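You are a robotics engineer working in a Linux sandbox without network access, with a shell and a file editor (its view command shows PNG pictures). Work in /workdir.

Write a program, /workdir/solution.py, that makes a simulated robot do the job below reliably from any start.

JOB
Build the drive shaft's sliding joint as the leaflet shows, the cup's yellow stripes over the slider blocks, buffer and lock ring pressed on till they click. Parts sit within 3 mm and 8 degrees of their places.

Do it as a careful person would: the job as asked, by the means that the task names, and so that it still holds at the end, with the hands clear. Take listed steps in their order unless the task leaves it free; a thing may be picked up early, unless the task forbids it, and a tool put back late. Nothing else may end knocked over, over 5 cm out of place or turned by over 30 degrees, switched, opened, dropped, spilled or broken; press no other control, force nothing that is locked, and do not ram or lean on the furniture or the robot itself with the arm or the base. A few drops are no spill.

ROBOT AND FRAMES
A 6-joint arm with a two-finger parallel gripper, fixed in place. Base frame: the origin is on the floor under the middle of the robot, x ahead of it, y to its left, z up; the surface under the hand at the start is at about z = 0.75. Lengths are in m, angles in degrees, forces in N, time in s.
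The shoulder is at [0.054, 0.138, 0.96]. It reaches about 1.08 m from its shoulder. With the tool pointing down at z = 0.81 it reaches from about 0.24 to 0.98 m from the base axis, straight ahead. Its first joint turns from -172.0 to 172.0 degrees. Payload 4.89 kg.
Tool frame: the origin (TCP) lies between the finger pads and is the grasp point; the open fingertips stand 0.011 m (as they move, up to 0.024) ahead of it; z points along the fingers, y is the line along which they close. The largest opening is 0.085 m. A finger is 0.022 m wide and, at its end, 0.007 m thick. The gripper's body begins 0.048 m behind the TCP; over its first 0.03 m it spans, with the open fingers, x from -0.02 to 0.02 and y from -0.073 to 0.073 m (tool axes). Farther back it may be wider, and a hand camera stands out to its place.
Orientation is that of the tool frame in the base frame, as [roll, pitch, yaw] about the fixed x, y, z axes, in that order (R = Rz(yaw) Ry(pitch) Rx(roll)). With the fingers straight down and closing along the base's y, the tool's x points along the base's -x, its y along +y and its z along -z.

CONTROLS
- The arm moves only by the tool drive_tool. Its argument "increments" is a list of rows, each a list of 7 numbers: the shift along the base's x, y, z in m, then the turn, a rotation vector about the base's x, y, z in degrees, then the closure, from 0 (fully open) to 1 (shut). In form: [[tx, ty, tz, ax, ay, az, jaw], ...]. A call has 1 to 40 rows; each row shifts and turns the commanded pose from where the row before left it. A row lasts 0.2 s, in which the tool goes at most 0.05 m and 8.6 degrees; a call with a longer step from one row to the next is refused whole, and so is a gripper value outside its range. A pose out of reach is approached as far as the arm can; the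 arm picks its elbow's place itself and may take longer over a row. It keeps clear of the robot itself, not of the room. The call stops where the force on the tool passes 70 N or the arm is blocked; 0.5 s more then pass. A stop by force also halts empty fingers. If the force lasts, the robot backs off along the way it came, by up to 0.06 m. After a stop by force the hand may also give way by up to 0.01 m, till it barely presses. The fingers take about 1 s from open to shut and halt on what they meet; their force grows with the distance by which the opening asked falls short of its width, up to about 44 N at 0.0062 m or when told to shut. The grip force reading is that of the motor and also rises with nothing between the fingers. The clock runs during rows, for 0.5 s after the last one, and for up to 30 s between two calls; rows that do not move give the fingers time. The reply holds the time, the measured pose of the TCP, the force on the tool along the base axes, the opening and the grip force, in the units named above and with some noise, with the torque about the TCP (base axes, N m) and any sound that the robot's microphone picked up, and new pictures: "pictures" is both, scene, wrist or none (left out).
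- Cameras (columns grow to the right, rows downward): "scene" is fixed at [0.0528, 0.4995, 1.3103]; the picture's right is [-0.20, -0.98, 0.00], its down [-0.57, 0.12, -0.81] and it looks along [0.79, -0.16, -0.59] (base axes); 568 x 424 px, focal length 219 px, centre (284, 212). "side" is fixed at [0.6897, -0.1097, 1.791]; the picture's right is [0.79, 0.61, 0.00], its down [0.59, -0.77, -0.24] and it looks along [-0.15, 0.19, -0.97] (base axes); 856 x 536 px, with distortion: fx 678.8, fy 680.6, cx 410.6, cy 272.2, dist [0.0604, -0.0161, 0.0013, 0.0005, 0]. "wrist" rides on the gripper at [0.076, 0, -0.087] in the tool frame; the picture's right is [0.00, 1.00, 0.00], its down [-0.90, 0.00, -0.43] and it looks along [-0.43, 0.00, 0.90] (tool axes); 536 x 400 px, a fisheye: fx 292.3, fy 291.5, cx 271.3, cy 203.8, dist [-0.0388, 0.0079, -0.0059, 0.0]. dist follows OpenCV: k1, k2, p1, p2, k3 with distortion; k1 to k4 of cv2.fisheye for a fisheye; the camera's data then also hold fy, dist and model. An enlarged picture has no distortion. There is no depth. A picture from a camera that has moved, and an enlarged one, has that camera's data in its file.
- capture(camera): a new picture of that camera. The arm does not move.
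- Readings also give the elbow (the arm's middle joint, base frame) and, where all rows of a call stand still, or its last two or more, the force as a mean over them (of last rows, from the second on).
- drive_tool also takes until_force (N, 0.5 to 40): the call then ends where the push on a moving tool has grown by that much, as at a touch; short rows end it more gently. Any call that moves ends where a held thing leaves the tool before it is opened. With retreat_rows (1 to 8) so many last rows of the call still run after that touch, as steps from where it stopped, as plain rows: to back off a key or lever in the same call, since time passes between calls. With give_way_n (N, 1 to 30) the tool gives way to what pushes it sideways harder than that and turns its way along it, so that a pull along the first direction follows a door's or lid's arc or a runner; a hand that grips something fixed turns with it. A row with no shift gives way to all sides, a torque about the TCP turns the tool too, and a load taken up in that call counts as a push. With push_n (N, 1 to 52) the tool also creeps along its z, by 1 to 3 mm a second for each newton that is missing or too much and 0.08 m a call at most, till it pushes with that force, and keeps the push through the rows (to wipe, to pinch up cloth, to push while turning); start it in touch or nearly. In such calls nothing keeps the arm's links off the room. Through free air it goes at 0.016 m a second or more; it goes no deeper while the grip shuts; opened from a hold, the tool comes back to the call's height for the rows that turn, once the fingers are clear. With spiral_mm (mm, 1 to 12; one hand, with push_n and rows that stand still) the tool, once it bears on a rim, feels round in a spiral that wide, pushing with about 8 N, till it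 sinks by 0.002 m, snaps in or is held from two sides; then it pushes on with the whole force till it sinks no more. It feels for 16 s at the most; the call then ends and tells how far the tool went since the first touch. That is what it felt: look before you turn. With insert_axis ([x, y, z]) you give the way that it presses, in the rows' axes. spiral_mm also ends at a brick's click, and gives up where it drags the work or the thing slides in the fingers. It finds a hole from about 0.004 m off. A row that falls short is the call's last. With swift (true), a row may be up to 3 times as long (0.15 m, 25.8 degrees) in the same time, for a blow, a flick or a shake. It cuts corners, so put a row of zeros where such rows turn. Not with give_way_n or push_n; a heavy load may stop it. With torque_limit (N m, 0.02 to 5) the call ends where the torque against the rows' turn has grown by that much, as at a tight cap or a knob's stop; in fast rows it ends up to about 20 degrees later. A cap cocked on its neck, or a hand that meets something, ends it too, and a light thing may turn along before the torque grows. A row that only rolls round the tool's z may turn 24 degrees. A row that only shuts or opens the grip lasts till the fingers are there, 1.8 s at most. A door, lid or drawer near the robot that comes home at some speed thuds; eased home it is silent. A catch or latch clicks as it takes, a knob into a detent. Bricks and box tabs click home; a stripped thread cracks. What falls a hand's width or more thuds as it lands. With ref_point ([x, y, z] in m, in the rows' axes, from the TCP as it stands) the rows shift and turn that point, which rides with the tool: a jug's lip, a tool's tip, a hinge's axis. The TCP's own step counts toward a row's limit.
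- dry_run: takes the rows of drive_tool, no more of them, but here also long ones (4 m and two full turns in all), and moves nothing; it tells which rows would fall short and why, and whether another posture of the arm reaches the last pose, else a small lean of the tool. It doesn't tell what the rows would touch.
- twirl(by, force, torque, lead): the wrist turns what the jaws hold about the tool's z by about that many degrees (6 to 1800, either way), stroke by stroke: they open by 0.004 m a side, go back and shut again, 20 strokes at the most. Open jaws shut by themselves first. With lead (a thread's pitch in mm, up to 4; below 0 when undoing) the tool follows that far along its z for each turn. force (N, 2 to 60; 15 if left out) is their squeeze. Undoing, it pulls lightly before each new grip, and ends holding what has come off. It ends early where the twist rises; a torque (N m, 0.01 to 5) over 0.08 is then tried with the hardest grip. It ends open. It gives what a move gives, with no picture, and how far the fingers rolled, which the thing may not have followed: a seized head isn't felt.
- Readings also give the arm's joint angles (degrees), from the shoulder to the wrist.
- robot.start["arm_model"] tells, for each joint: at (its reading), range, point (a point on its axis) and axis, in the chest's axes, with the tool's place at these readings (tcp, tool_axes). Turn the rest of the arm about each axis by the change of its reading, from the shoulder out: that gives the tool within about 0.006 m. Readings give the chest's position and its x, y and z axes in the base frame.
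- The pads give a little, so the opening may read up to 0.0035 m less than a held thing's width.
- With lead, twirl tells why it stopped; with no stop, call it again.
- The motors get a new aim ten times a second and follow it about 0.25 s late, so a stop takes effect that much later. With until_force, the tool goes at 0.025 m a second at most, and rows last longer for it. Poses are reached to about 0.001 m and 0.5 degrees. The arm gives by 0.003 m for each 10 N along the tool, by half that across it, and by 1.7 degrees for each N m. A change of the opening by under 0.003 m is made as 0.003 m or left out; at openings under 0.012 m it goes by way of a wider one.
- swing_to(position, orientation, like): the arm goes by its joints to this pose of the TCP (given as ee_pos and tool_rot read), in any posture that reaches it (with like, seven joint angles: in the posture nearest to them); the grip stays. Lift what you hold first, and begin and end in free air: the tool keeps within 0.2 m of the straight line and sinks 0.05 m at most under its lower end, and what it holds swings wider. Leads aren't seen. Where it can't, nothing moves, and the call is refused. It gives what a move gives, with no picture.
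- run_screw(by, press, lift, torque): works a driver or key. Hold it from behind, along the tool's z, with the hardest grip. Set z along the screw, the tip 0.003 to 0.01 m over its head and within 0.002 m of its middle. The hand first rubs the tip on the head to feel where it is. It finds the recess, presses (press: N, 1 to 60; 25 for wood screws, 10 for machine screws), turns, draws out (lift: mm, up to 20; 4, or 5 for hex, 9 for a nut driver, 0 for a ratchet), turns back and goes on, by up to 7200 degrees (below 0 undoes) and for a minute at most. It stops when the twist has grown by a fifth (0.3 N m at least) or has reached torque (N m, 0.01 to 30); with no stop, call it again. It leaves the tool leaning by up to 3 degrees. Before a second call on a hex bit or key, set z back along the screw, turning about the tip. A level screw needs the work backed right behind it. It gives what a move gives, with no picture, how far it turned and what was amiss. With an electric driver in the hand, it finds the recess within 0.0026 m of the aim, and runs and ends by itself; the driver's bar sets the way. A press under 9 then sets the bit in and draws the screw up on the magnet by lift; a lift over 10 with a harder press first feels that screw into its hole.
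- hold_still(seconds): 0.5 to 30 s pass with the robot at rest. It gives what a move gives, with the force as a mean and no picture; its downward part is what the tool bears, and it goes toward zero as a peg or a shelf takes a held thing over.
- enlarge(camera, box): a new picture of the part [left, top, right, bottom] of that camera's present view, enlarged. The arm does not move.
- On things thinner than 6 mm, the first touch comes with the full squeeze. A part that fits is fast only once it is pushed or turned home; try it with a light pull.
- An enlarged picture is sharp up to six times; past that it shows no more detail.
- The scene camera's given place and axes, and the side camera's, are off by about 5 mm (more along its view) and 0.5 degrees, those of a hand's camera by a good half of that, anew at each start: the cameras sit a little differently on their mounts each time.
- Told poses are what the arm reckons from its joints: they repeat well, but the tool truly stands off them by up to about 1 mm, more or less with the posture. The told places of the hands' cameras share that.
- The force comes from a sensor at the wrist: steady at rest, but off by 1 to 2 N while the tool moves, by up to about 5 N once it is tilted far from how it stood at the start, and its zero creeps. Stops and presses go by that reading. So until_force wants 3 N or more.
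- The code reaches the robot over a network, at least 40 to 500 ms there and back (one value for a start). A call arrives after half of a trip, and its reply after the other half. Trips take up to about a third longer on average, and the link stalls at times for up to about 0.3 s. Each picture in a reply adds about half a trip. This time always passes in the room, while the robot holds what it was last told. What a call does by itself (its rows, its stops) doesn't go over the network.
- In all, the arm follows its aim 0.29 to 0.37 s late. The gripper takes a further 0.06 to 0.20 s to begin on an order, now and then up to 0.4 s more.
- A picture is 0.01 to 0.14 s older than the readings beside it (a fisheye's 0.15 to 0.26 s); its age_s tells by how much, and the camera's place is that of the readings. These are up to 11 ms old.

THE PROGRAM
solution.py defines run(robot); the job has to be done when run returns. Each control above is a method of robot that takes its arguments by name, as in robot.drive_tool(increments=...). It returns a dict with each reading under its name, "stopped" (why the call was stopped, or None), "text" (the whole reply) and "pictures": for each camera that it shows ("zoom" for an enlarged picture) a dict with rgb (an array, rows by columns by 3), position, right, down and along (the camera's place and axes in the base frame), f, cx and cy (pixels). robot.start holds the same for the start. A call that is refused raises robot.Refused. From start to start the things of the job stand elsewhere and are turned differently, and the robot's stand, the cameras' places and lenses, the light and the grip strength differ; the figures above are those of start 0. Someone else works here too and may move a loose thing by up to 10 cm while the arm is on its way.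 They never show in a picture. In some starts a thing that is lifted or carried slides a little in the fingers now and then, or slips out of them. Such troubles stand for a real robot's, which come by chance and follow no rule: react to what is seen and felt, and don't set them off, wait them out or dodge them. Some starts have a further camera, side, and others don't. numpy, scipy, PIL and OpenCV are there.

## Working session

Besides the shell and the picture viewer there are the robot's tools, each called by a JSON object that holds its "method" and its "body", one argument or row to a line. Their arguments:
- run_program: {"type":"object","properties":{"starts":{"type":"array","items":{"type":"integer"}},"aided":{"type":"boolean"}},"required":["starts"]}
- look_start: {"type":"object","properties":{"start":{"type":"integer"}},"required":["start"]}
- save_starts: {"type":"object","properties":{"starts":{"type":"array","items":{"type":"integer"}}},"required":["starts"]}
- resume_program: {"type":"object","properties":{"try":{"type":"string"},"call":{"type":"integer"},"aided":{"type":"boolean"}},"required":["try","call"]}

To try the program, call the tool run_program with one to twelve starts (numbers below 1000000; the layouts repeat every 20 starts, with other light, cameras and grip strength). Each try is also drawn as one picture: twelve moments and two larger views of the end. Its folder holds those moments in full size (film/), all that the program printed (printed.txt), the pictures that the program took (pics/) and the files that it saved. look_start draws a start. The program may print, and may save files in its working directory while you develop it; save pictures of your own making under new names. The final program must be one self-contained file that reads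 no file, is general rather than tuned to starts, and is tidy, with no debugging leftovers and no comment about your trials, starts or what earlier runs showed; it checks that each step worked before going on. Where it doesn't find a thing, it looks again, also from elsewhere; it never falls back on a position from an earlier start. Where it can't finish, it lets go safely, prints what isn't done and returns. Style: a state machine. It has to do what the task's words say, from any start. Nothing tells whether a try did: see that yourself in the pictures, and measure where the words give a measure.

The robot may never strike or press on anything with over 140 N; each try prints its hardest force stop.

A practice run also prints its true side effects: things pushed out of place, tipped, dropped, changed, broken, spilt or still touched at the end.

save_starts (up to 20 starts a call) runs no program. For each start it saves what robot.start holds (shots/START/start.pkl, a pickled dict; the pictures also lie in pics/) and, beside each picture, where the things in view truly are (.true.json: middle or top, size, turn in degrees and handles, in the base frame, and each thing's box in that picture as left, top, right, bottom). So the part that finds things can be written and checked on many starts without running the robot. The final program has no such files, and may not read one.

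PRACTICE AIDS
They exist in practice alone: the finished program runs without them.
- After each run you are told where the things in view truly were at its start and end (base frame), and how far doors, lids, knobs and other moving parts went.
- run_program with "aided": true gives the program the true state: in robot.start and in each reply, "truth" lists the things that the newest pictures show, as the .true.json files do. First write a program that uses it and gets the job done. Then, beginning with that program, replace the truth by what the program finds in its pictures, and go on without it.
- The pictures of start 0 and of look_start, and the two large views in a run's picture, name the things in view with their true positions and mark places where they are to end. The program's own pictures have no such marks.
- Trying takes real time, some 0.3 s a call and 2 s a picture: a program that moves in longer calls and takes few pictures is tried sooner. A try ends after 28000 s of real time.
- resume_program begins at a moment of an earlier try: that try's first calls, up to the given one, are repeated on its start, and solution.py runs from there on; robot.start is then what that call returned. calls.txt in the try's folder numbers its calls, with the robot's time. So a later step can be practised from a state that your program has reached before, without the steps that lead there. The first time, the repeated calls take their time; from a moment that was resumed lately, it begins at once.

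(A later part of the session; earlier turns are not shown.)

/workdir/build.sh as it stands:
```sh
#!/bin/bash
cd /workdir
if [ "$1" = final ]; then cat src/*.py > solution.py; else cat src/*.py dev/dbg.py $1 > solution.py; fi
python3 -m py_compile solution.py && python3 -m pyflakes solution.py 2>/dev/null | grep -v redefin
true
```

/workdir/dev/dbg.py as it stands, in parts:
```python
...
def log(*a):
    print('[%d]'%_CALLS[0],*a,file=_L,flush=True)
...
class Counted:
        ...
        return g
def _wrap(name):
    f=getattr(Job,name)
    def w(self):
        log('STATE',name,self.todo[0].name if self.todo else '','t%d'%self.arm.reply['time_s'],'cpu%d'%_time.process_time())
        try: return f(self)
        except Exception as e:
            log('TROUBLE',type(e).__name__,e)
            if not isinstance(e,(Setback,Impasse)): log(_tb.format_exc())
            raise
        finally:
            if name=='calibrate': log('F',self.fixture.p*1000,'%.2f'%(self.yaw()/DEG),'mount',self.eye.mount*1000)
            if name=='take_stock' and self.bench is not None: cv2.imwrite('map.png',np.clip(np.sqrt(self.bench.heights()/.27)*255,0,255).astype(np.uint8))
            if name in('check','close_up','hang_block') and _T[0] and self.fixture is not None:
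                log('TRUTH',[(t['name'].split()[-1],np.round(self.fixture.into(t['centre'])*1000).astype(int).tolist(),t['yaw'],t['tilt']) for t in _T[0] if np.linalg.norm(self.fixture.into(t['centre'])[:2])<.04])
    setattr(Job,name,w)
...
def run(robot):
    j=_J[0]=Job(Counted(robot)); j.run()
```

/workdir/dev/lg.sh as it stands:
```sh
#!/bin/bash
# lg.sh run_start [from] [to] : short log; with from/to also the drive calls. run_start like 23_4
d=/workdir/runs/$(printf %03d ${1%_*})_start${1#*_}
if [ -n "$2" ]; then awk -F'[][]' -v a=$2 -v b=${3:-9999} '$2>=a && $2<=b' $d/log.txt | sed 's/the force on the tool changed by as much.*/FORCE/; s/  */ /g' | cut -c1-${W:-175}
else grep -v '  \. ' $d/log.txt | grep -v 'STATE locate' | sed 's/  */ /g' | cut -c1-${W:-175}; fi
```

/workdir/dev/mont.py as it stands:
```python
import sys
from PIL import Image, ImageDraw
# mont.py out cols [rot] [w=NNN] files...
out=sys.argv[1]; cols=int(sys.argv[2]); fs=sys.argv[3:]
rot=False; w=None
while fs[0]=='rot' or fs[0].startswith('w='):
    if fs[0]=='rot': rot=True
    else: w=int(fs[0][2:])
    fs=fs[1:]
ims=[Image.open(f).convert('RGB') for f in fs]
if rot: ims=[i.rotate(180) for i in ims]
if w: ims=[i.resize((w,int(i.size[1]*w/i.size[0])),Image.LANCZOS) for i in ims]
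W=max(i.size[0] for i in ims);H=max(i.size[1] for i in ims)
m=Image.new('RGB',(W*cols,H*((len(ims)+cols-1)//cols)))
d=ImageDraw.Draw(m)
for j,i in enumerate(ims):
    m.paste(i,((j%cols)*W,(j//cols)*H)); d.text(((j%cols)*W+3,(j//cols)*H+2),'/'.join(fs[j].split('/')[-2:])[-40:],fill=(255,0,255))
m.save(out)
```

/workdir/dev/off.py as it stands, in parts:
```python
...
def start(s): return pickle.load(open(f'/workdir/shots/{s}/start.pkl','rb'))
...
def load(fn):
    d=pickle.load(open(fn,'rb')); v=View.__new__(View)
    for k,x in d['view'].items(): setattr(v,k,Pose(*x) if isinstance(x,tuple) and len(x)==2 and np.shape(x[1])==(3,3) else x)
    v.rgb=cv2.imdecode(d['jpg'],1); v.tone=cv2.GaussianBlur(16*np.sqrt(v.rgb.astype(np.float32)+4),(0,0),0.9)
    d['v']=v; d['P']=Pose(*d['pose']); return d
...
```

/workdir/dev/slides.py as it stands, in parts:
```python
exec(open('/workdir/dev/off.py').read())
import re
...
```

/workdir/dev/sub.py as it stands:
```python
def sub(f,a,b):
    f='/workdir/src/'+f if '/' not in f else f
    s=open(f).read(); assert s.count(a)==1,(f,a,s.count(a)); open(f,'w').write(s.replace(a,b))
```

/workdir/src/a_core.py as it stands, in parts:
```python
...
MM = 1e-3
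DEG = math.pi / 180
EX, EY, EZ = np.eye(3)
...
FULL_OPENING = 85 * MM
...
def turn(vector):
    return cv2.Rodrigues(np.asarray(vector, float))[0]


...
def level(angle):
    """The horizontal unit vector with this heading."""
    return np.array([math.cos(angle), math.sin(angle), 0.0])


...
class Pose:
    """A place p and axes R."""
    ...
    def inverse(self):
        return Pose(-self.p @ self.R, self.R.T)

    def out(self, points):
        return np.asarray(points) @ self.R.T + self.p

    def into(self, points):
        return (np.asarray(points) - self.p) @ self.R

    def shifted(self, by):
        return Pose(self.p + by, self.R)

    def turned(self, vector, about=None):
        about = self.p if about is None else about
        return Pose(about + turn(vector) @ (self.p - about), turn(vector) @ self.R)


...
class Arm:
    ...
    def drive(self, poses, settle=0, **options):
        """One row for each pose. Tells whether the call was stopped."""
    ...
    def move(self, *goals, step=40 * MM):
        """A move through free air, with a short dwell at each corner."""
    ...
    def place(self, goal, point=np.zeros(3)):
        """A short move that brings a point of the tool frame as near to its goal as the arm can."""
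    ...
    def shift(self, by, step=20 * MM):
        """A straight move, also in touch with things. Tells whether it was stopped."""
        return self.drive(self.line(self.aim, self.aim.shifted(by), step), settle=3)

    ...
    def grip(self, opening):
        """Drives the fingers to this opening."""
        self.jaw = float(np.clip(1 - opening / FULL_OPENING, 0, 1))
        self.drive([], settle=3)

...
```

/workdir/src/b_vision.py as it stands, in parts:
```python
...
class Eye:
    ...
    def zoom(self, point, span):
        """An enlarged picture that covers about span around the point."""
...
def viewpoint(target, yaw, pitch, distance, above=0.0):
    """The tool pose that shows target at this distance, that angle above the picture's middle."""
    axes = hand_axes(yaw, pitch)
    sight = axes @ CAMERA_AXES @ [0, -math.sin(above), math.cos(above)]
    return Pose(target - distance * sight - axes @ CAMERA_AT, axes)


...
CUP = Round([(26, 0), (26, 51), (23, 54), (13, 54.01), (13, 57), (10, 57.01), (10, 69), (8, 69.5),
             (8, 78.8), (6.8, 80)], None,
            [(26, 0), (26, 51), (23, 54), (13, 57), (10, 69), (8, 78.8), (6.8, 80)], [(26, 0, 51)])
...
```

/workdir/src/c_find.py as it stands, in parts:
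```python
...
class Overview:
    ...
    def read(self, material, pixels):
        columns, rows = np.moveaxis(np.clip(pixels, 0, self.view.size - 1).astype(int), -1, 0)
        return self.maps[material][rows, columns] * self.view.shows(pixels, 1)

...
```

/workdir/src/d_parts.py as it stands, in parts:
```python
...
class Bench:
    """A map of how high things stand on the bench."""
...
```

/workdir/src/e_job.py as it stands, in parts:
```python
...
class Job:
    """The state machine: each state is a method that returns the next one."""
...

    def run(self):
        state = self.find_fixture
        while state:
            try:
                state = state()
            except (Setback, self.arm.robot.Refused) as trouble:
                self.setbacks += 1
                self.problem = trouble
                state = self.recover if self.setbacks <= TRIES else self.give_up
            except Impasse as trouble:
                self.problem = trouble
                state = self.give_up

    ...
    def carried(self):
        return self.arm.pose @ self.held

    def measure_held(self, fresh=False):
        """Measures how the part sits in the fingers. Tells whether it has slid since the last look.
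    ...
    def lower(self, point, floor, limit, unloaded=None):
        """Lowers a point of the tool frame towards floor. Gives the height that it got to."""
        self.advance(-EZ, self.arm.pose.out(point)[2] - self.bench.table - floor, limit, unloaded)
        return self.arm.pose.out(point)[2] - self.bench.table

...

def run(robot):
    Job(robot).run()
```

```bash
cd /workdir && python3 - <<'EOF'
exec(open('dev/sub.py').read())
sub('/workdir/dev/dbg.py',"""        log('STATE',name,""","""        _save(self,name)
        log('STATE',name,""")
sub('/workdir/dev/dbg.py',"""def _wrap(name):""","""def _plain(o):
    d={}
    for k,v in o.__dict__.items():
        if isinstance(v,Pose): d[k]=('P',v.p,v.R)
        elif v is None or isinstance(v,(int,float,bool,np.ndarray,np.floating,np.integer,np.bool_)): d[k]=('V',v)
    return d
def _unplain(o,d,only=None):
    for k,v in d.items():
        if (only is None or k in only): setattr(o,k,Pose(v[1],v[2]) if v[0]=='P' else v[1])
def _save(j,name):
    import zlib
    b=j.bench
    d=dict(state=name,job=_plain(j),parts=[_plain(p) for p in j.parts],todo=[j.parts.index(p) for p in j.todo],mount=j.eye.mount,arm=_plain(j.arm),
           bench=b and {k:v for k,v in _plain(b).items() if k!='grid'})
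    open('s%03d_%s.st'%(_CALLS[0],name),'wb').write(zlib.compress(_pk.dumps(d)))
def resumed(robot):
    import zlib,base64
    r=robot.capture(camera='wrist'); robot.start['pictures']=r['pictures']
    j=_J[0]=Job(Counted(robot))
    if 'SAVED' not in globals(): return j,None
    d=_pk.loads(zlib.decompress(base64.b64decode(SAVED)))
    _unplain(j,d['job']); _unplain(j.arm,d['arm'],('aim','jaw','pivot','side_offset','hand_length','wrist_length','stretch')); j.eye.mount=d['mount']
    for p,x in zip(j.parts,d['parts']): _unplain(p,x,('pose','tipped'))
    j.todo=[j.parts[k] for k in d['todo']]
    if d['bench']: j.bench=Bench(j.fixture,j.parts); _unplain(j.bench,d['bench'])
    _CALLS[0]=CALL0+1
    return j,getattr(j,d['state'])
def _wrap(name):""")
sub('/workdir/dev/dbg.py',"""def run(robot):
    j=_J[0]=Job(Counted(robot)); j.run()""","""def run(robot):
    if 'SAVED' in globals():
        j,state=resumed(robot); j.run(state)
    else:
        j=_J[0]=Job(Counted(robot)); j.run()""")
sub('e_job.py',"""    def run(self):
        state = self.find_fixture
        while state:""","""    def run(self, state):
        while state:""")
sub('e_job.py',"""    Job(robot).run()""","""    job = Job(robot)
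    job.run(job.find_fixture)""")
sub('/workdir/dev/dbg.py',"j=_J[0]=Job(Counted(robot)); j.run()","j=_J[0]=Job(Counted(robot)); j.run(j.find_fixture)")
EOF
cat > dev/res.sh <<'EOF'
#!/bin/bash
# res.sh 25_10 CALL [extra.py] : dev build that resumes the saved job state of that call
cd /workdir
d=runs/$(printf %03d ${1%_*})_start${1#*_}
f=$(ls -tr $d/s$(printf %03d $2)_*.st | ${PICK:-tail -1})
(echo; echo "CALL0=$2"; echo "SAVED='$(base64 -w0 $f)'"; [ -n "$3" ] && cat $3) > /tmp/res_extra.py
./build.sh /tmp/res_extra.py; echo resume $d call $2 $f
EOF
chmod +x dev/res.sh
cat > dev/y1.py <<'EOF'

def run(robot):
    j,_=resumed(robot); arm=j.arm
    st=pickle.load(open('/workdir/shots/12/start.pkl','rb')) if 0 else None
    arm.pivot=np.array([0.054,0.0,0.96]) if 0 else arm.pivot
    arm.reach_margin=lambda pose:1
    arm.grip(FULL_OPENING)
    p=np.array([0.824,0.154,0.776])
    for yaw in (0,-50,-100,50,100):
        v=viewpoint(p,yaw*DEG,0*DEG,0.36,20*DEG)
        arm.move(v)
        w=j.eye.zoom(p,0.12); cv2.imwrite('c%d.png'%yaw,w.rgb[...,::-1])
EOF
./build.sh dev/y1.py
```

```text
(no output)
```

{"method": "resume_program", "body": {
  "try": "025_start12",
  "call": 439,
  "aided": true
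}}

```text
start 12: the program ran to its end; ended at 793 s after 12 calls; force stops 0; side effects: none; picture: runs/027_start12/film.png
truly, at the start (base frame, m): rubber boot middle [0.546, 0.06, 0.775], turned 97.0 degrees; cross pin middle [0.68, 0.307, 0.765], turned -89.0 degrees; slider block middle [0.853, 0.292, 0.758], turned 75.0 degrees; slider block middle [0.816, 0.141, 0.758], turned -83.0 degrees; striped drive cup middle [0.737, 0.173, 0.79], turned -103.0 degrees; boot band middle [0.639, -0.028, 0.754], turned -85.0 degrees; stub bearing middle [0.859, 0.06, 0.756], turned -154.0 degrees; end buffer middle [0.861, 0.172, 0.756], turned 81.0 degrees; lock ring middle [0.785, -0.25, 0.764], turned -90.0 degrees
truly, at the end (base frame, m): rubber boot middle [0.73, 0.03, 0.83], turned 82.0 degrees; slider block middle [0.73, 0.014, 0.87], turned 91.0 degrees; slider block middle [0.73, 0.046, 0.87], turned 91.0 degrees; striped drive cup middle [0.824, 0.154, 0.776], turned -152.0 degrees; boot band middle [0.639, -0.028, 0.754], turned -85.0 degrees; stub bearing middle [0.859, 0.06, 0.756], turned -154.0 degrees; end buffer middle [0.73, 0.03, 0.889], turned 76.0 degrees; lock ring middle [0.785, -0.25, 0.764], turned -90.0 degrees; drive shaft leaflet middle [1.019, 0.03, 0.883], turned -90.0 degrees; red lens middle [0.755, 0.525, 0.776], turned -90.0 degrees
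```

```bash
cd /workdir && python3 dev/mont.py /tmp/m.png 3 w=420 runs/027_start12/c*.png
```

```text
(no output)
```

View /tmp/m.png

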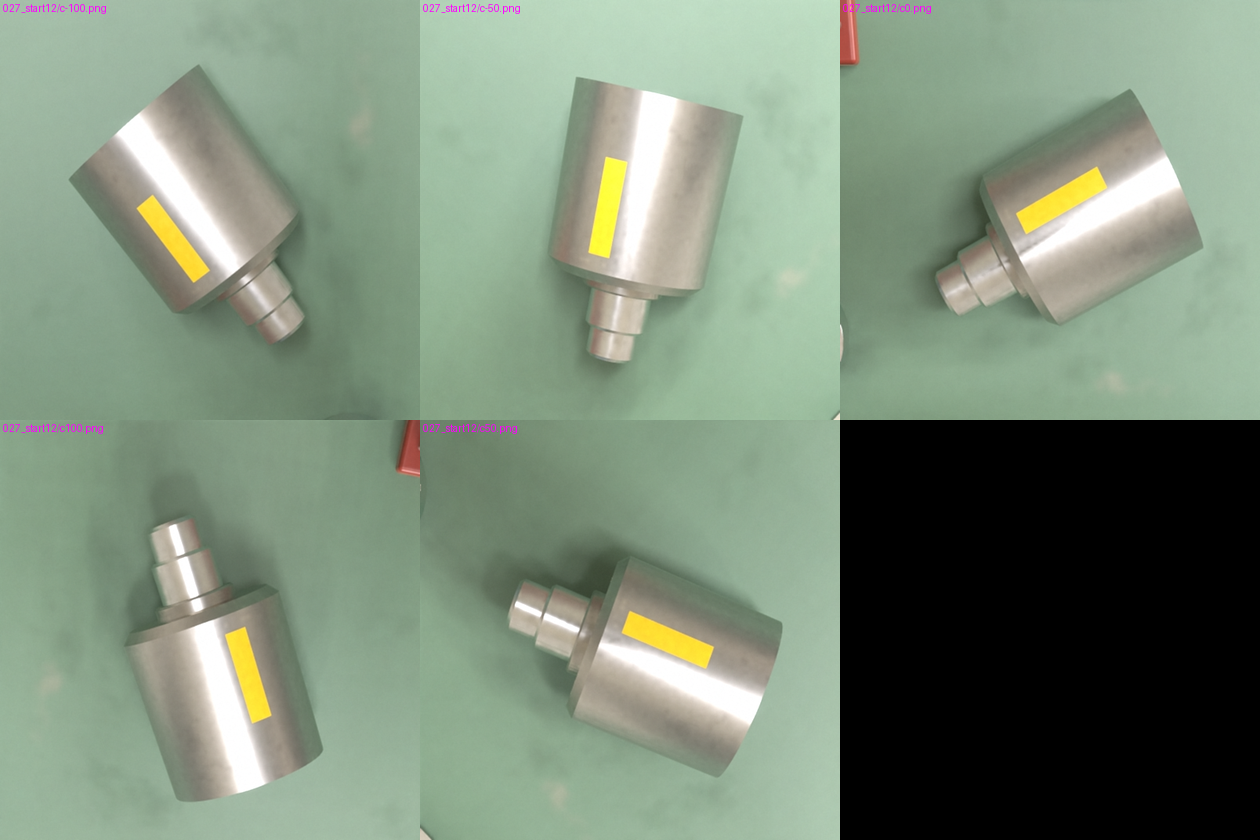

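```bash
cd /workdir && cat > dev/y1.py <<'EOF'

def run(robot):
    j,_=resumed(robot); arm=j.arm
    arm.reach_margin=lambda pose:1
    arm.grip(FULL_OPENING)
    p=np.array([0.824,0.154,0.776])+0.035*level(118*DEG)
    arm.move(arm.aim.shifted(EZ*0.1))
    for k,(yaw,pitch) in enumerate([(-62,25),(-62,40),(-40,40),(-85,40)]):
        v=viewpoint(p,yaw*DEG,pitch*DEG,0.27,0*DEG)
        arm.move(v)
        w=j.eye.zoom(p,0.08); cv2.imwrite('c%d.png'%k,w.rgb[...,::-1])
        _pk.dump(dict(rgb=w.rgb,view={k:((x.p,x.R) if isinstance(x,Pose) else x) for k,x in w.__dict__.items() if k not in('rgb','tone','steepness')},jpg=cv2.imencode('.jpg',w.rgb,[1,98])[1],pose=(p,np.eye(3)),truth=_T[0]),open('c%d.pkl'%k,'wb'))
EOF
./build.sh dev/y1.py
```

```text
(no output)
```

{"method": "resume_program", "body": {
  "try": "025_start12",
  "call": 439,
  "aided": true
}}

```text
start 12: the program ran to its end; ended at 789 s after 11 calls; force stops 0; side effects: none; picture: runs/028_start12/film.png
truly, at the start (base frame, m): rubber boot middle [0.546, 0.06, 0.775], turned 97.0 degrees; cross pin middle [0.68, 0.307, 0.765], turned -89.0 degrees; slider block middle [0.853, 0.292, 0.758], turned 75.0 degrees; slider block middle [0.816, 0.141, 0.758], turned -83.0 degrees; striped drive cup middle [0.737, 0.173, 0.79], turned -103.0 degrees; boot band middle [0.639, -0.028, 0.754], turned -85.0 degrees; stub bearing middle [0.859, 0.06, 0.756], turned -154.0 degrees; end buffer middle [0.861, 0.172, 0.756], turned 81.0 degrees; lock ring middle [0.785, -0.25, 0.764], turned -90.0 degrees
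truly, at the end (base frame, m): rubber boot middle [0.73, 0.03, 0.83], turned 82.0 degrees; cross pin middle [0.73, 0.03, 0.871], turned 91.0 degrees; slider block middle [0.73, 0.014, 0.87], turned 91.0 degrees; slider block middle [0.73, 0.046, 0.87], turned 91.0 degrees; striped drive cup middle [0.824, 0.154, 0.776], turned -152.0 degrees; boot band middle [0.639, -0.028, 0.754], turned -85.0 degrees; stub bearing middle [0.859, 0.06, 0.756], turned -154.0 degrees; end buffer middle [0.73, 0.03, 0.889], turned 76.0 degrees; lock ring middle [0.785, -0.25, 0.764], turned -90.0 degrees; red lens middle [0.755, 0.525, 0.776], turned -90.0 degrees; amber lens middle [0.655, 0.525, 0.776], turned -90.0 degrees; white lens middle [0.675, 0.618, 0.776], turned -90.0 degrees; drive shaft leaflet middle [1.019, 0.03, 0.883], turned -90.0 degrees; wire guard middle [0.855, 0.68, 0.782], turned -90.0 degrees
```

```bash
cd /workdir && python3 dev/mont.py /tmp/m.png 2 w=560 runs/028_start12/c*.png
```

```text
(no output)
```

View /tmp/m.png

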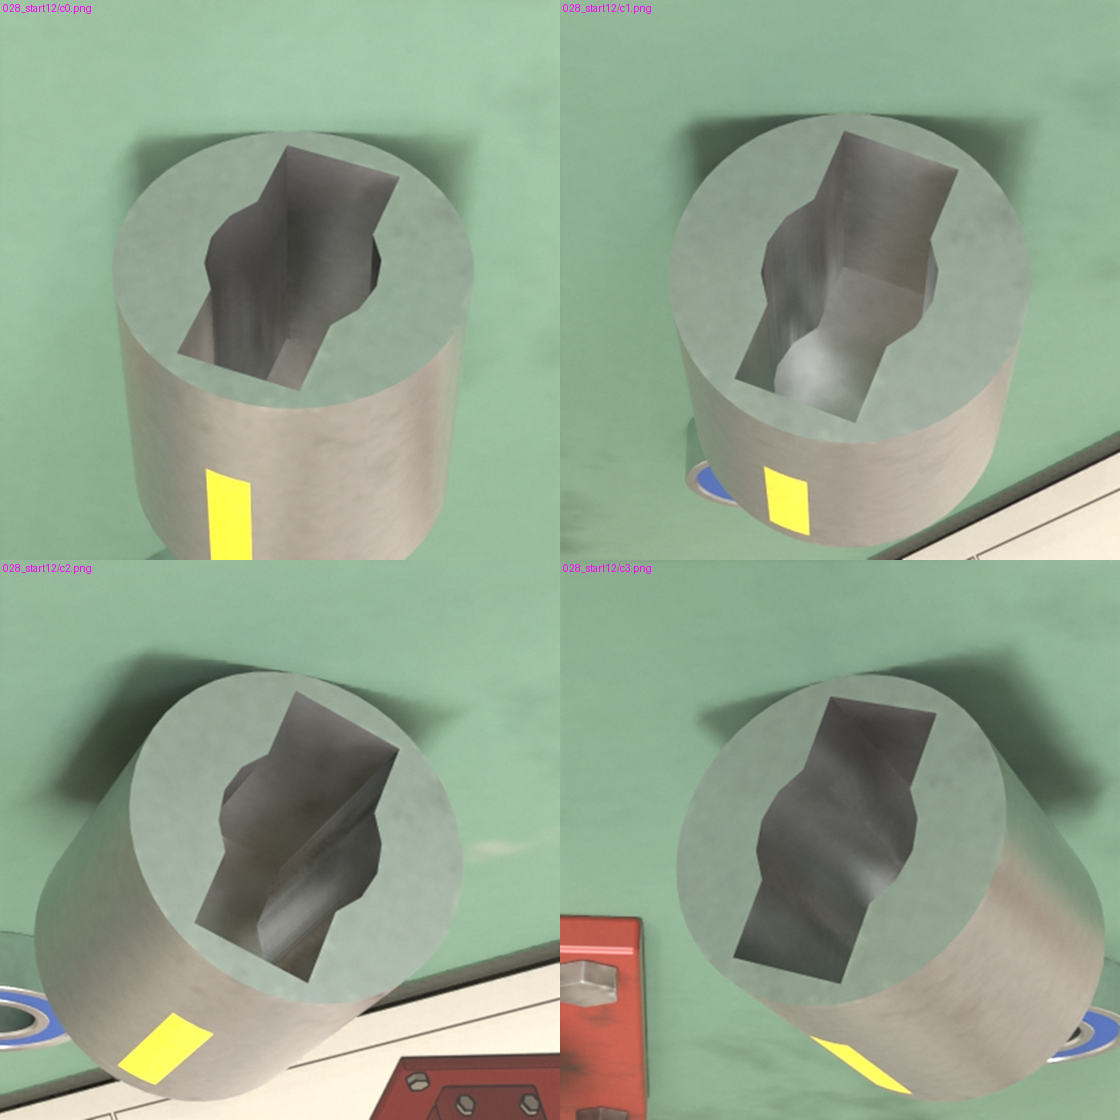

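```bash
cd /workdir && cat > /tmp/a.py <<'EOF'
exec(open('/workdir/dev/off.py').read())
for r in ['023_start4','024_start1','024_start6','025_start7','025_start8','025_start10','025_start11','025_start12','024_start4','024_start5','023_start2','023_start3']:
    print(r)
    F=[l for l in open(f'/workdir/runs/{r}/log.txt') if '] F [' in l and 'mount' in l][0]
    fx=np.array([float(x) for x in F.split('[')[2].split(']')[0].split()])/1000
    n=0
    for f in sorted(glob.glob(f'/workdir/runs/{r}/o*_cup_meas.pkl')+glob.glob(f'/workdir/runs/{r}/o*_buffer_sits.pkl')+glob.glob(f'/workdir/runs/{r}/o*_cup_sits.pkl')):
        d=pickle.load(open(f,'rb'))
        s=[(t['name'].split()[-1][:2],np.round((np.array(t['centre'])-fx)*1000).astype(int).tolist(),int(t['yaw']),t['tilt']) for t in d['truth'] if t['name'].split()[-1] in('block','pin','cup') and np.linalg.norm((np.array(t['centre'])-fx)[:2])<.03]
        if s and n<5: n+=1; print('  ',f[-20:-4],str(s).replace(' ',''))
EOF
python3 /tmp/a.py; python3 -c "
import pickle;d=pickle.load(open('/workdir/runs/025_start10/o045_buffer_sits.pkl','rb'));print([t for t in d['truth'] if 'block' in t['name']])"
```

```text
023_start4
   o056_buffer_sits [('pi',[0,1,121],92,11),('bl',[0,16,120],89,0),('bl',[1,-16,120],90,0)]
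   t4/o058_cup_meas [('pi',[0,1,121],92,11),('bl',[0,16,120],89,0),('bl',[1,-16,120],90,0)]
   t4/o059_cup_meas [('pi',[0,1,121],92,11),('bl',[0,16,120],89,0),('bl',[1,-16,120],90,0),('cu',[1,-1,197],-92,0)]
   t4/o060_cup_meas [('pi',[0,1,121],89,11),('bl',[0,17,120],88,0),('bl',[-1,-16,120],88,46),('cu',[-1,0,197],-91,2)]
   t4/o061_cup_meas [('pi',[0,0,121],88,11),('bl',[0,16,120],89,0),('bl',[-1,-16,120],88,45),('cu',[0,0,197],-91,1)]
024_start1
   o071_buffer_sits [('pi',[0,0,121],92,11),('bl',[-1,16,120],90,0),('bl',[1,-16,120],90,0)]
   t1/o075_cup_meas [('pi',[0,0,121],92,11),('bl',[-1,16,120],90,0),('bl',[1,-16,120],90,0)]
   t1/o076_cup_meas [('pi',[0,0,121],92,11),('bl',[-1,16,120],90,0),('bl',[1,-16,120],90,0),('cu',[0,0,197],-90,0)]
   t1/o077_cup_meas [('pi',[0,0,121],88,11),('bl',[0,16,120],90,1),('bl',[0,-17,120],88,11),('cu',[-1,0,197],-90,3)]
   t1/o078_cup_sits [('pi',[0,0,121],89,11),('bl',[0,16,120],92,0),('bl',[1,-17,120],90,0),('cu',[0,0,137],-89,0)]
024_start6
   o058_buffer_sits [('pi',[0,0,121],92,11),('bl',[0,16,120],90,0),('bl',[1,-16,120],-90,0)]
   t6/o062_cup_meas [('pi',[0,0,121],92,11),('bl',[0,16,120],90,0),('bl',[1,-16,120],-90,0)]
   t6/o063_cup_meas [('pi',[0,0,121],92,11),('bl',[0,16,120],90,0),('bl',[1,-16,120],-90,0),('cu',[0,0,198],-91,0)]
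   t6/o064_cup_meas [('pi',[0,0,121],88,12),('bl',[0,17,120],90,4),('bl',[0,-16,120],-92,5),('cu',[-1,0,197],-90,0)]
   t6/o065_cup_meas [('pi',[0,0,121],88,11),('bl',[0,17,120],90,2),('bl',[0,-16,120],-92,5),('cu',[0,0,197],-90,1)]
025_start7
   o048_buffer_sits [('pi',[0,-1,121],91,11),('bl',[0,15,120],-90,0),('bl',[0,-17,120],-90,0)]
   t7/o052_cup_meas [('pi',[0,-1,121],91,11),('bl',[0,15,120],-90,0),('bl',[0,-17,120],-90,0)]
   t7/o053_cup_meas [('pi',[0,-1,121],91,11),('bl',[0,15,120],-90,0),('bl',[0,-17,120],-90,0),('cu',[0,0,196],89,0)]
   t7/o054_cup_meas [('pi',[0,-1,121],88,11),('bl',[0,16,120],-92,13),('bl',[0,-17,120],-94,0),('cu',[1,-1,196],89,1)]
   t7/o055_cup_meas [('pi',[0,-1,121],88,11),('bl',[0,15,120],-92,15),('bl',[-1,-17,120],-94,0),('cu',[0,0,196],89,1)]
025_start8
   o058_buffer_sits [('pi',[0,0,121],92,11),('bl',[-1,16,120],90,0),('bl',[1,-16,120],-90,0)]
   t8/o062_cup_meas [('pi',[0,0,121],92,11),('bl',[-1,16,120],90,0),('bl',[1,-16,120],-90,0)]
   t8/o063_cup_meas [('pi',[0,0,121],92,11),('bl',[-1,16,120],90,0),('bl',[1,-16,120],-90,0),('cu',[0,1,195],-90,0)]
   t8/o064_cup_meas [('pi',[0,0,121],88,11),('bl',[0,16,120],89,0),('bl',[0,-16,120],-92,10),('cu',[0,0,197],-91,1)]
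   t8/o065_cup_meas [('pi',[0,0,121],88,11),('bl',[0,16,120],89,0),('bl',[0,-16,120],-92,10),('cu',[0,0,197],-91,1)]
025_start10
   o045_buffer_sits [('pi',[0,0,121],91,11),('bl',[0,-16,120],90,0),('bl',[0,16,120],-90,0)]
   10/o049_cup_meas [('pi',[0,0,121],91,11),('bl',[0,-16,120],90,0),('bl',[0,16,120],-90,0)]
   10/o050_cup_meas [('pi',[0,0,121],91,11),('bl',[0,-16,120],90,0),('bl',[0,16,120],-90,0),('cu',[0,0,197],89,1)]
   10/o051_cup_meas [('pi',[0,0,121],88,11),('bl',[0,-16,120],89,0),('bl',[0,17,120],-92,8),('cu',[0,-1,197],89,3)]
   10/o052_cup_meas [('pi',[0,0,121],88,11),('bl',[0,-16,120],89,0),('bl',[0,17,120],-92,8),('cu',[0,-1,197],89,3)]
025_start11
   o063_buffer_sits [('pi',[0,0,121],92,11),('bl',[1,-16,120],90,0),('bl',[0,16,120],-88,57)]
   11/o067_cup_meas [('pi',[0,0,121],92,11),('bl',[1,-16,120],90,0),('bl',[0,16,120],-88,57)]
   11/o068_cup_meas [('pi',[0,0,121],92,11),('bl',[1,-16,120],90,0),('bl',[0,16,120],-88,57),('cu',[0,1,197],90,0)]
   11/o069_cup_meas [('pi',[0,0,121],92,11),('bl',[0,-16,120],90,1),('bl',[-1,16,120],-88,45),('cu',[0,0,198],91,1)]
   11/o070_cup_meas [('pi',[0,1,121],91,11),('bl',[0,-17,120],90,0),('bl',[-1,17,120],-89,45),('cu',[-1,0,197],91,1)]
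025_start12
   o046_buffer_sits [('pi',[0,0,121],92,11),('bl',[1,-16,120],90,0),('bl',[-1,16,120],90,0)]
   12/o050_cup_meas [('pi',[0,0,121],92,11),('bl',[1,-16,120],90,0),('bl',[-1,16,120],90,0)]
   12/o051_cup_meas [('pi',[0,0,121],92,11),('bl',[1,-16,120],90,0),('bl',[-1,16,120],90,0),('cu',[-1,0,197],-91,0)]
   12/o052_cup_meas [('pi',[0,0,121],88,11),('bl',[0,-16,120],88,4),('bl',[0,16,120],86,2),('cu',[-1,-1,197],-91,1)]
   12/o053_cup_meas [('pi',[0,0,121],88,11),('bl',[0,-16,120],88,0),('bl',[0,16,120],88,2),('cu',[-1,0,197],-91,1)]
024_start4
   o051_buffer_sits [('pi',[0,0,121],92,11),('bl',[0,16,120],90,0),('bl',[1,-16,120],90,0)]
   t4/o055_cup_meas [('pi',[0,0,121],92,11),('bl',[0,16,120],90,0),('bl',[1,-16,120],90,0)]
   t4/o056_cup_meas [('pi',[0,0,121],92,11),('bl',[0,16,120],90,0),('bl',[1,-16,120],90,0),('cu',[0,0,197],-91,0)]
   t4/o057_cup_sits [('pi',[0,0,121],91,11),('bl',[0,16,120],89,0),('bl',[0,-16,120],89,0),('cu',[0,0,137],-90,0)]
024_start5
   o053_buffer_sits [('pi',[0,0,121],91,11),('bl',[0,16,120],-90,0),('bl',[0,-16,120],90,0)]
   t5/o057_cup_meas [('pi',[0,0,121],91,11),('bl',[0,16,120],-90,0),('bl',[0,-16,120],90,0)]
   t5/o058_cup_meas [('pi',[0,0,121],91,11),('bl',[0,16,120],-90,0),('bl',[0,-16,120],90,0),('cu',[0,1,196],90,0)]
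   t5/o059_cup_sits [('pi',[0,0,121],91,11),('bl',[0,16,120],-90,0),('bl',[0,-16,120],90,0),('cu',[0,-1,137],90,0)]
023_start2
   o039_buffer_sits [('pi',[0,1,121],47,11),('bl',[-11,-11,120],45,0),('bl',[11,12,120],-135,0)]
   t2/o041_cup_meas [('pi',[0,1,121],47,11),('bl',[-11,-11,120],45,0),('bl',[11,12,120],-135,0)]
   t2/o042_cup_meas [('pi',[0,1,121],47,11),('bl',[-11,-11,120],45,0),('bl',[11,12,120],-135,0),('cu',[0,0,197],-135,1)]
   t2/o043_cup_sits [('pi',[1,1,121],46,11),('bl',[-11,-11,120],44,0),('bl',[12,12,120],-135,0),('cu',[1,0,137],-134,0)]
023_start3
   o041_buffer_sits [('pi',[0,0,121],92,11),('bl',[1,-16,120],90,0),('bl',[-1,16,120],-89,0)]
   t3/o043_cup_meas [('pi',[0,0,121],92,11),('bl',[1,-16,120],90,0),('bl',[-1,16,120],-89,0)]
   t3/o044_cup_meas [('pi',[0,0,121],92,11),('bl',[1,-16,120],90,0),('bl',[-1,16,120],-89,0),('cu',[-1,-1,197],90,0)]
   t3/o045_cup_sits [('pi',[0,0,121],92,11),('bl',[0,-16,120],90,0),('bl',[0,16,120],-90,0),('cu',[0,1,137],91,0)]
[{'name': 'slider block', 'centre': [0.58, 0.064, 0.87], 'size': [0.008, 0.017, 0.017], 'yaw': 90.0, 'tilt': 0, 'foot_top_z': [0.862, 0.879]}, {'name': 'slider block', 'centre': [0.58, 0.096, 0.87], 'size': [0.008, 0.017, 0.017], 'yaw': -90.0, 'tilt': 0, 'foot_top_z': [0.862, 0.879]}]
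```

```bash
cd /workdir && cat > dev/y2.py <<'EOF'

def setup(robot,F,yaw):
    j,_=resumed(robot); arm=j.arm
    arm.reach_margin=lambda pose:1
    j.fixture=Pose(np.array(F)*MM,turn(EZ*yaw*DEG)); j.axis=j.fixture.p; j.bench=Bench(j.fixture,j.parts)
    j.todo=j.parts[5:]; arm.jaw=1-42/85
    j.held=arm.pose.inverse()@Pose(arm.pose.p-EZ*51.8*MM)
    return j,arm
def blocks(j):
    j.arm.robot.capture(camera='wrist')
    log('T',[(t['name'].split()[-1][:2],np.round(j.fixture.into(t['centre'])*1000).astype(int).tolist(),t['yaw'],t['tilt']) for t in _T[0] if np.linalg.norm(j.fixture.into(t['centre'])[:2])<.04 and 'boot' not in t['name'] and 'buf' not in t['name']],'tq',np.array(j.arm.reply['torque'])*1000)
def run(robot):
    j,arm=setup(robot,[580.1,79.8,750.3],-0.08)
    blocks(j)
    for lim in (3,8,14,22):
        h=j.lower(j.held.p,95*MM,lim,None if lim==3 else j.unloaded); log('lim',lim,h*1000); blocks(j)
        if h<100*MM: break
EOF
./build.sh dev/y2.py
```

```text
(no output)
```

{"method": "resume_program", "body": {
  "try": "025_start10",
  "call": 246,
  "aided": true
}}

```text
start 10: the program ran to its end; ended at 516 s after 18 calls; force stops 0; side effects: ds cup is still touched; picture: runs/029_start10/film.png
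truly, at the start (base frame, m): rubber boot middle [0.692, 0.129, 0.775], turned -174.0 degrees; cross pin middle [0.531, 0.355, 0.765], turned -90.0 degrees; slider block middle [0.65, 0.202, 0.758], turned -38.0 degrees; slider block middle [0.592, 0.358, 0.758], turned 74.0 degrees; striped drive cup middle [0.605, -0.063, 0.79], turned 9.0 degrees; boot band middle [0.697, 0.443, 0.754], turned 111.0 degrees; stub bearing middle [0.547, 0.238, 0.756], turned 57.0 degrees; end buffer middle [0.676, -0.057, 0.756], turned 165.0 degrees; lock ring middle [0.635, -0.2, 0.764], turned -90.0 degrees
truly, at the end (base frame, m): rubber boot middle [0.58, 0.08, 0.83], turned -155.0 degrees; cross pin middle [0.58, 0.08, 0.871], turned 86.0 degrees; slider block middle [0.58, 0.064, 0.871], turned 90.0 degrees; slider block middle [0.582, 0.097, 0.87], turned -92.0 degrees; striped drive cup middle [0.577, 0.074, 0.91], turned 91.0 degrees; boot band middle [0.697, 0.443, 0.754], turned 111.0 degrees; stub bearing middle [0.547, 0.238, 0.756], turned 57.0 degrees; end buffer middle [0.58, 0.08, 0.889], turned 174.0 degrees; lock ring middle [0.635, -0.2, 0.764], turned -90.0 degrees; drive shaft leaflet middle [0.86, 0.073, 0.883], turned -88.0 degrees
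```

```bash
cd /workdir && W=200 dev/lg.sh 29_10 0
```

```text
[1] T [('pi', [0, 0, 121], 91.0, 11), ('bl', [0, -16, 120], 90.0, 0), ('bl', [0, 16, 120], -90.0, 0), ('cu', [0, 0, 189], 89.0, 1)] tq [ 0. -30. 30.]
[2] . rest<advance<lower [ 0. -0.1 200.9] [179.9, 0.7, -110.0] F [ 0. 0.2 -6.6] w52.0 g37 
[3] . feel<advance<lower [ -0.1 0.3 175. ] [179.8, 0.7, -110.0] F [-0.8 0.3 -6.3] w52.0 g37 !! stopped in row 16: FORCE
[4] . shift<advance<lower [ 0.2 0.2 174.9] [179.6, 0.7, -109.9] F [-2.7 0.7 -4.4] w52.0 g37 
[5] . shift<advance<lower [ -0.1 0.3 174.8] [179.8, 0.8, -110.0] F [-1.3 0.5 -3.8] w52.0 g37 
[6] . shift<advance<lower [ -0.4 -0.2 174.4] [179.9, 0.8, -110.0] F [-0.5 -0.1 -1.6] w52.0 g37 
[6] lim 3 122.60007889589176
[7] T [('pi', [0, 0, 121], 87.0, 12), ('bl', [-1, -16, 121], 86.0, 2), ('bl', [1, 16, 120], -92.0, 25), ('cu', [-1, 0, 163], 89.0, 2)] tq [ 0. 60. 50.]
[8] . shift<advance<lower [ -0.5 -0.5 174. ] [179.9, 0.8, -109.9] F [-0.4 -1. 1.4] w52.0 g37 
[9] . shift<advance<lower [ -0.4 -1.3 173.5] [179.8, 0.6, -109.8] F [-1.6 -3.4 4.6] w52.0 g37 
[9] lim 8 121.70015778156984
[10] T [('pi', [0, 0, 121], 87.0, 11), ('bl', [-1, -16, 121], 87.0, 2), ('bl', [1, 16, 120], -92.0, 26), ('cu', [-1, -1, 162], 90.0, 4)] tq [-10. 160. 160.]
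[11] . shift<advance<lower [ -0.6 -1.6 173.4] [179.8, 0.8, -109.8] F [-1.6 -1.4 7.1] w52.0 g37 
[12] . shift<advance<lower [ -1. -2. 173.] [179.8, 0.7, -109.7] F [-2.2 -2.2 9. ] w52.0 g37 
[12] lim 14 121.20007888411621
[13] T [('pi', [0, 0, 121], 87.0, 12), ('bl', [-1, -16, 121], 87.0, 2), ('bl', [1, 16, 120], -92.0, 27), ('cu', [-1, -2, 162], 90.0, 5)] tq [ 30. 110. 190.]
[14] . shift<advance<lower [ -1.8 -3.3 171.8] [-179.8, 0.6, -109.5] F [-2. -6. 13.1] w52.0 g37 
[15] . shift<advance<lower [ -1.9 -4.1 171.1] [-179.7, 0.7, -109.2] F [-0.8 -4.2 14.4] w52.0 g37 
[16] . shift<advance<lower [ -1.8 -4.4 171. ] [-179.9, 0.9, -109.2] F [-1.3 1.2 16.4] w52.0 g37 
[16] lim 22 119.20063110417112
[17] T [('pi', [0, 0, 121], 86.0, 14), ('bl', [0, -16, 121], 90.0, 3), ('bl', [2, 17, 120], -92.0, 30), ('cu', [-3, -6, 160], 91.0, 11)] tq [ 90. 140. 260.]
```

```bash
cd /workdir
python3 - <<'EOF'
s=open('/workdir/dev/y2.py').read()
s=s[:s.index('def run')]
s+='''
def run(robot):
    j,arm=setup(robot,[580.1,79.8,750.3],-0.08); j.eye.mount=np.array([0,-0.5,4.4,3,-1.2,1.8])*MM
    j.held=arm.pose.inverse()@Pose(arm.pose.p-EZ*51.8*MM,turn(EZ*89*DEG))
    j.measure_held(fresh=True)
    X,Y=j.fixture.R[:,0],j.fixture.R[:,1]
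    def tool(height,twist,aside=0.0,tilt=0.0):
        cup=Pose(j.axis+E+EZ*height+X*aside,turn(EZ*j.yaw(90+twist)))
        return cup.turned(Y*tilt*DEG,cup.p+X*9*MM)@j.held.inverse()
    for E,sw in [(np.zeros(3),1),(np.array([.8,0,0])*MM,-1),(np.array([-.8,.5,0])*MM,1),(np.array([0,-.8,0])*MM,-1)]:
        log('== E',E*1000,sw)
        arm.move(tool(149*MM,0),tool(149*MM,-90-20*sw)); j.measure_held()
        arm.place(tool(137*MM,-90-20*sw),j.held.p)
        h=j.lower(j.held.p,124*MM,4); log('h',h*1000); blocks(j)
        a=arm.aim; c=a.out(j.held.p)
        arm.drive([a.turned(EZ*sw*k*5*DEG,c) for k in range(1,9)],settle=3)
        h=j.lower(j.held.p,124*MM,4,j.unloaded); log('h',h*1000); blocks(j)
        arm.shift(EZ*8*MM)
        arm.move(tool(h+7*MM,1.5*sw))
        arm.place(tool(h+5*MM,1.5*sw,1.8*MM,8),j.held.p); blocks(j)
        z=lambda: (j.carried().p[2]-j.bench.table-9*MM*math.sin(8*DEG))
        arm.shift(EZ*(h-1.8*MM-z()),step=2*MM); log('low edge',(z()-h)*1000); blocks(j)
        arm.shift(-X*3.6*MM,step=2*MM); blocks(j)
        a=arm.aim; c=a.out(j.held.p)+X*9*MM
        arm.drive([a.turned(-Y*k*2*DEG,c).shifted(-EZ*k*0.5*MM) for k in range(1,5)],settle=3); blocks(j)
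        arm.shift(X*1.8*MM-EZ*2*MM,step=2*MM)
        h=j.lower(j.held.p,108*MM,6,j.unloaded); log('h',h*1000); blocks(j)
        arm.shift(EZ*30*MM)
'''
open('/workdir/dev/y3.py','w').write(s)
EOF
./build.sh dev/y3.py
```

```text
(no output)
```

{"method": "resume_program", "body": {
  "try": "025_start10",
  "call": 246,
  "aided": true
}}

```text
start 10: the program ran to its end; ended at 678 s after 117 calls; force stops 0; side effects: ds cup is still touched; picture: runs/030_start10/film.png
truly, at the start (base frame, m): rubber boot middle [0.692, 0.129, 0.775], turned -174.0 degrees; cross pin middle [0.531, 0.355, 0.765], turned -90.0 degrees; slider block middle [0.65, 0.202, 0.758], turned -38.0 degrees; slider block middle [0.592, 0.358, 0.758], turned 74.0 degrees; striped drive cup middle [0.605, -0.063, 0.79], turned 9.0 degrees; boot band middle [0.697, 0.443, 0.754], turned 111.0 degrees; stub bearing middle [0.547, 0.238, 0.756], turned 57.0 degrees; end buffer middle [0.676, -0.057, 0.756], turned 165.0 degrees; lock ring middle [0.635, -0.2, 0.764], turned -90.0 degrees
truly, at the end (base frame, m): rubber boot middle [0.58, 0.08, 0.83], turned -155.0 degrees; slider block middle [0.58, 0.064, 0.87], turned 87.0 degrees; slider block middle [0.58, 0.097, 0.87], turned -91.0 degrees; striped drive cup middle [0.58, 0.08, 0.927], turned 89.0 degrees; boot band middle [0.697, 0.443, 0.754], turned 111.0 degrees; stub bearing middle [0.547, 0.238, 0.756], turned 57.0 degrees; lock ring middle [0.635, -0.2, 0.764], turned -90.0 degrees; drive shaft leaflet middle [0.86, 0.073, 0.883], turned -88.0 degrees
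```

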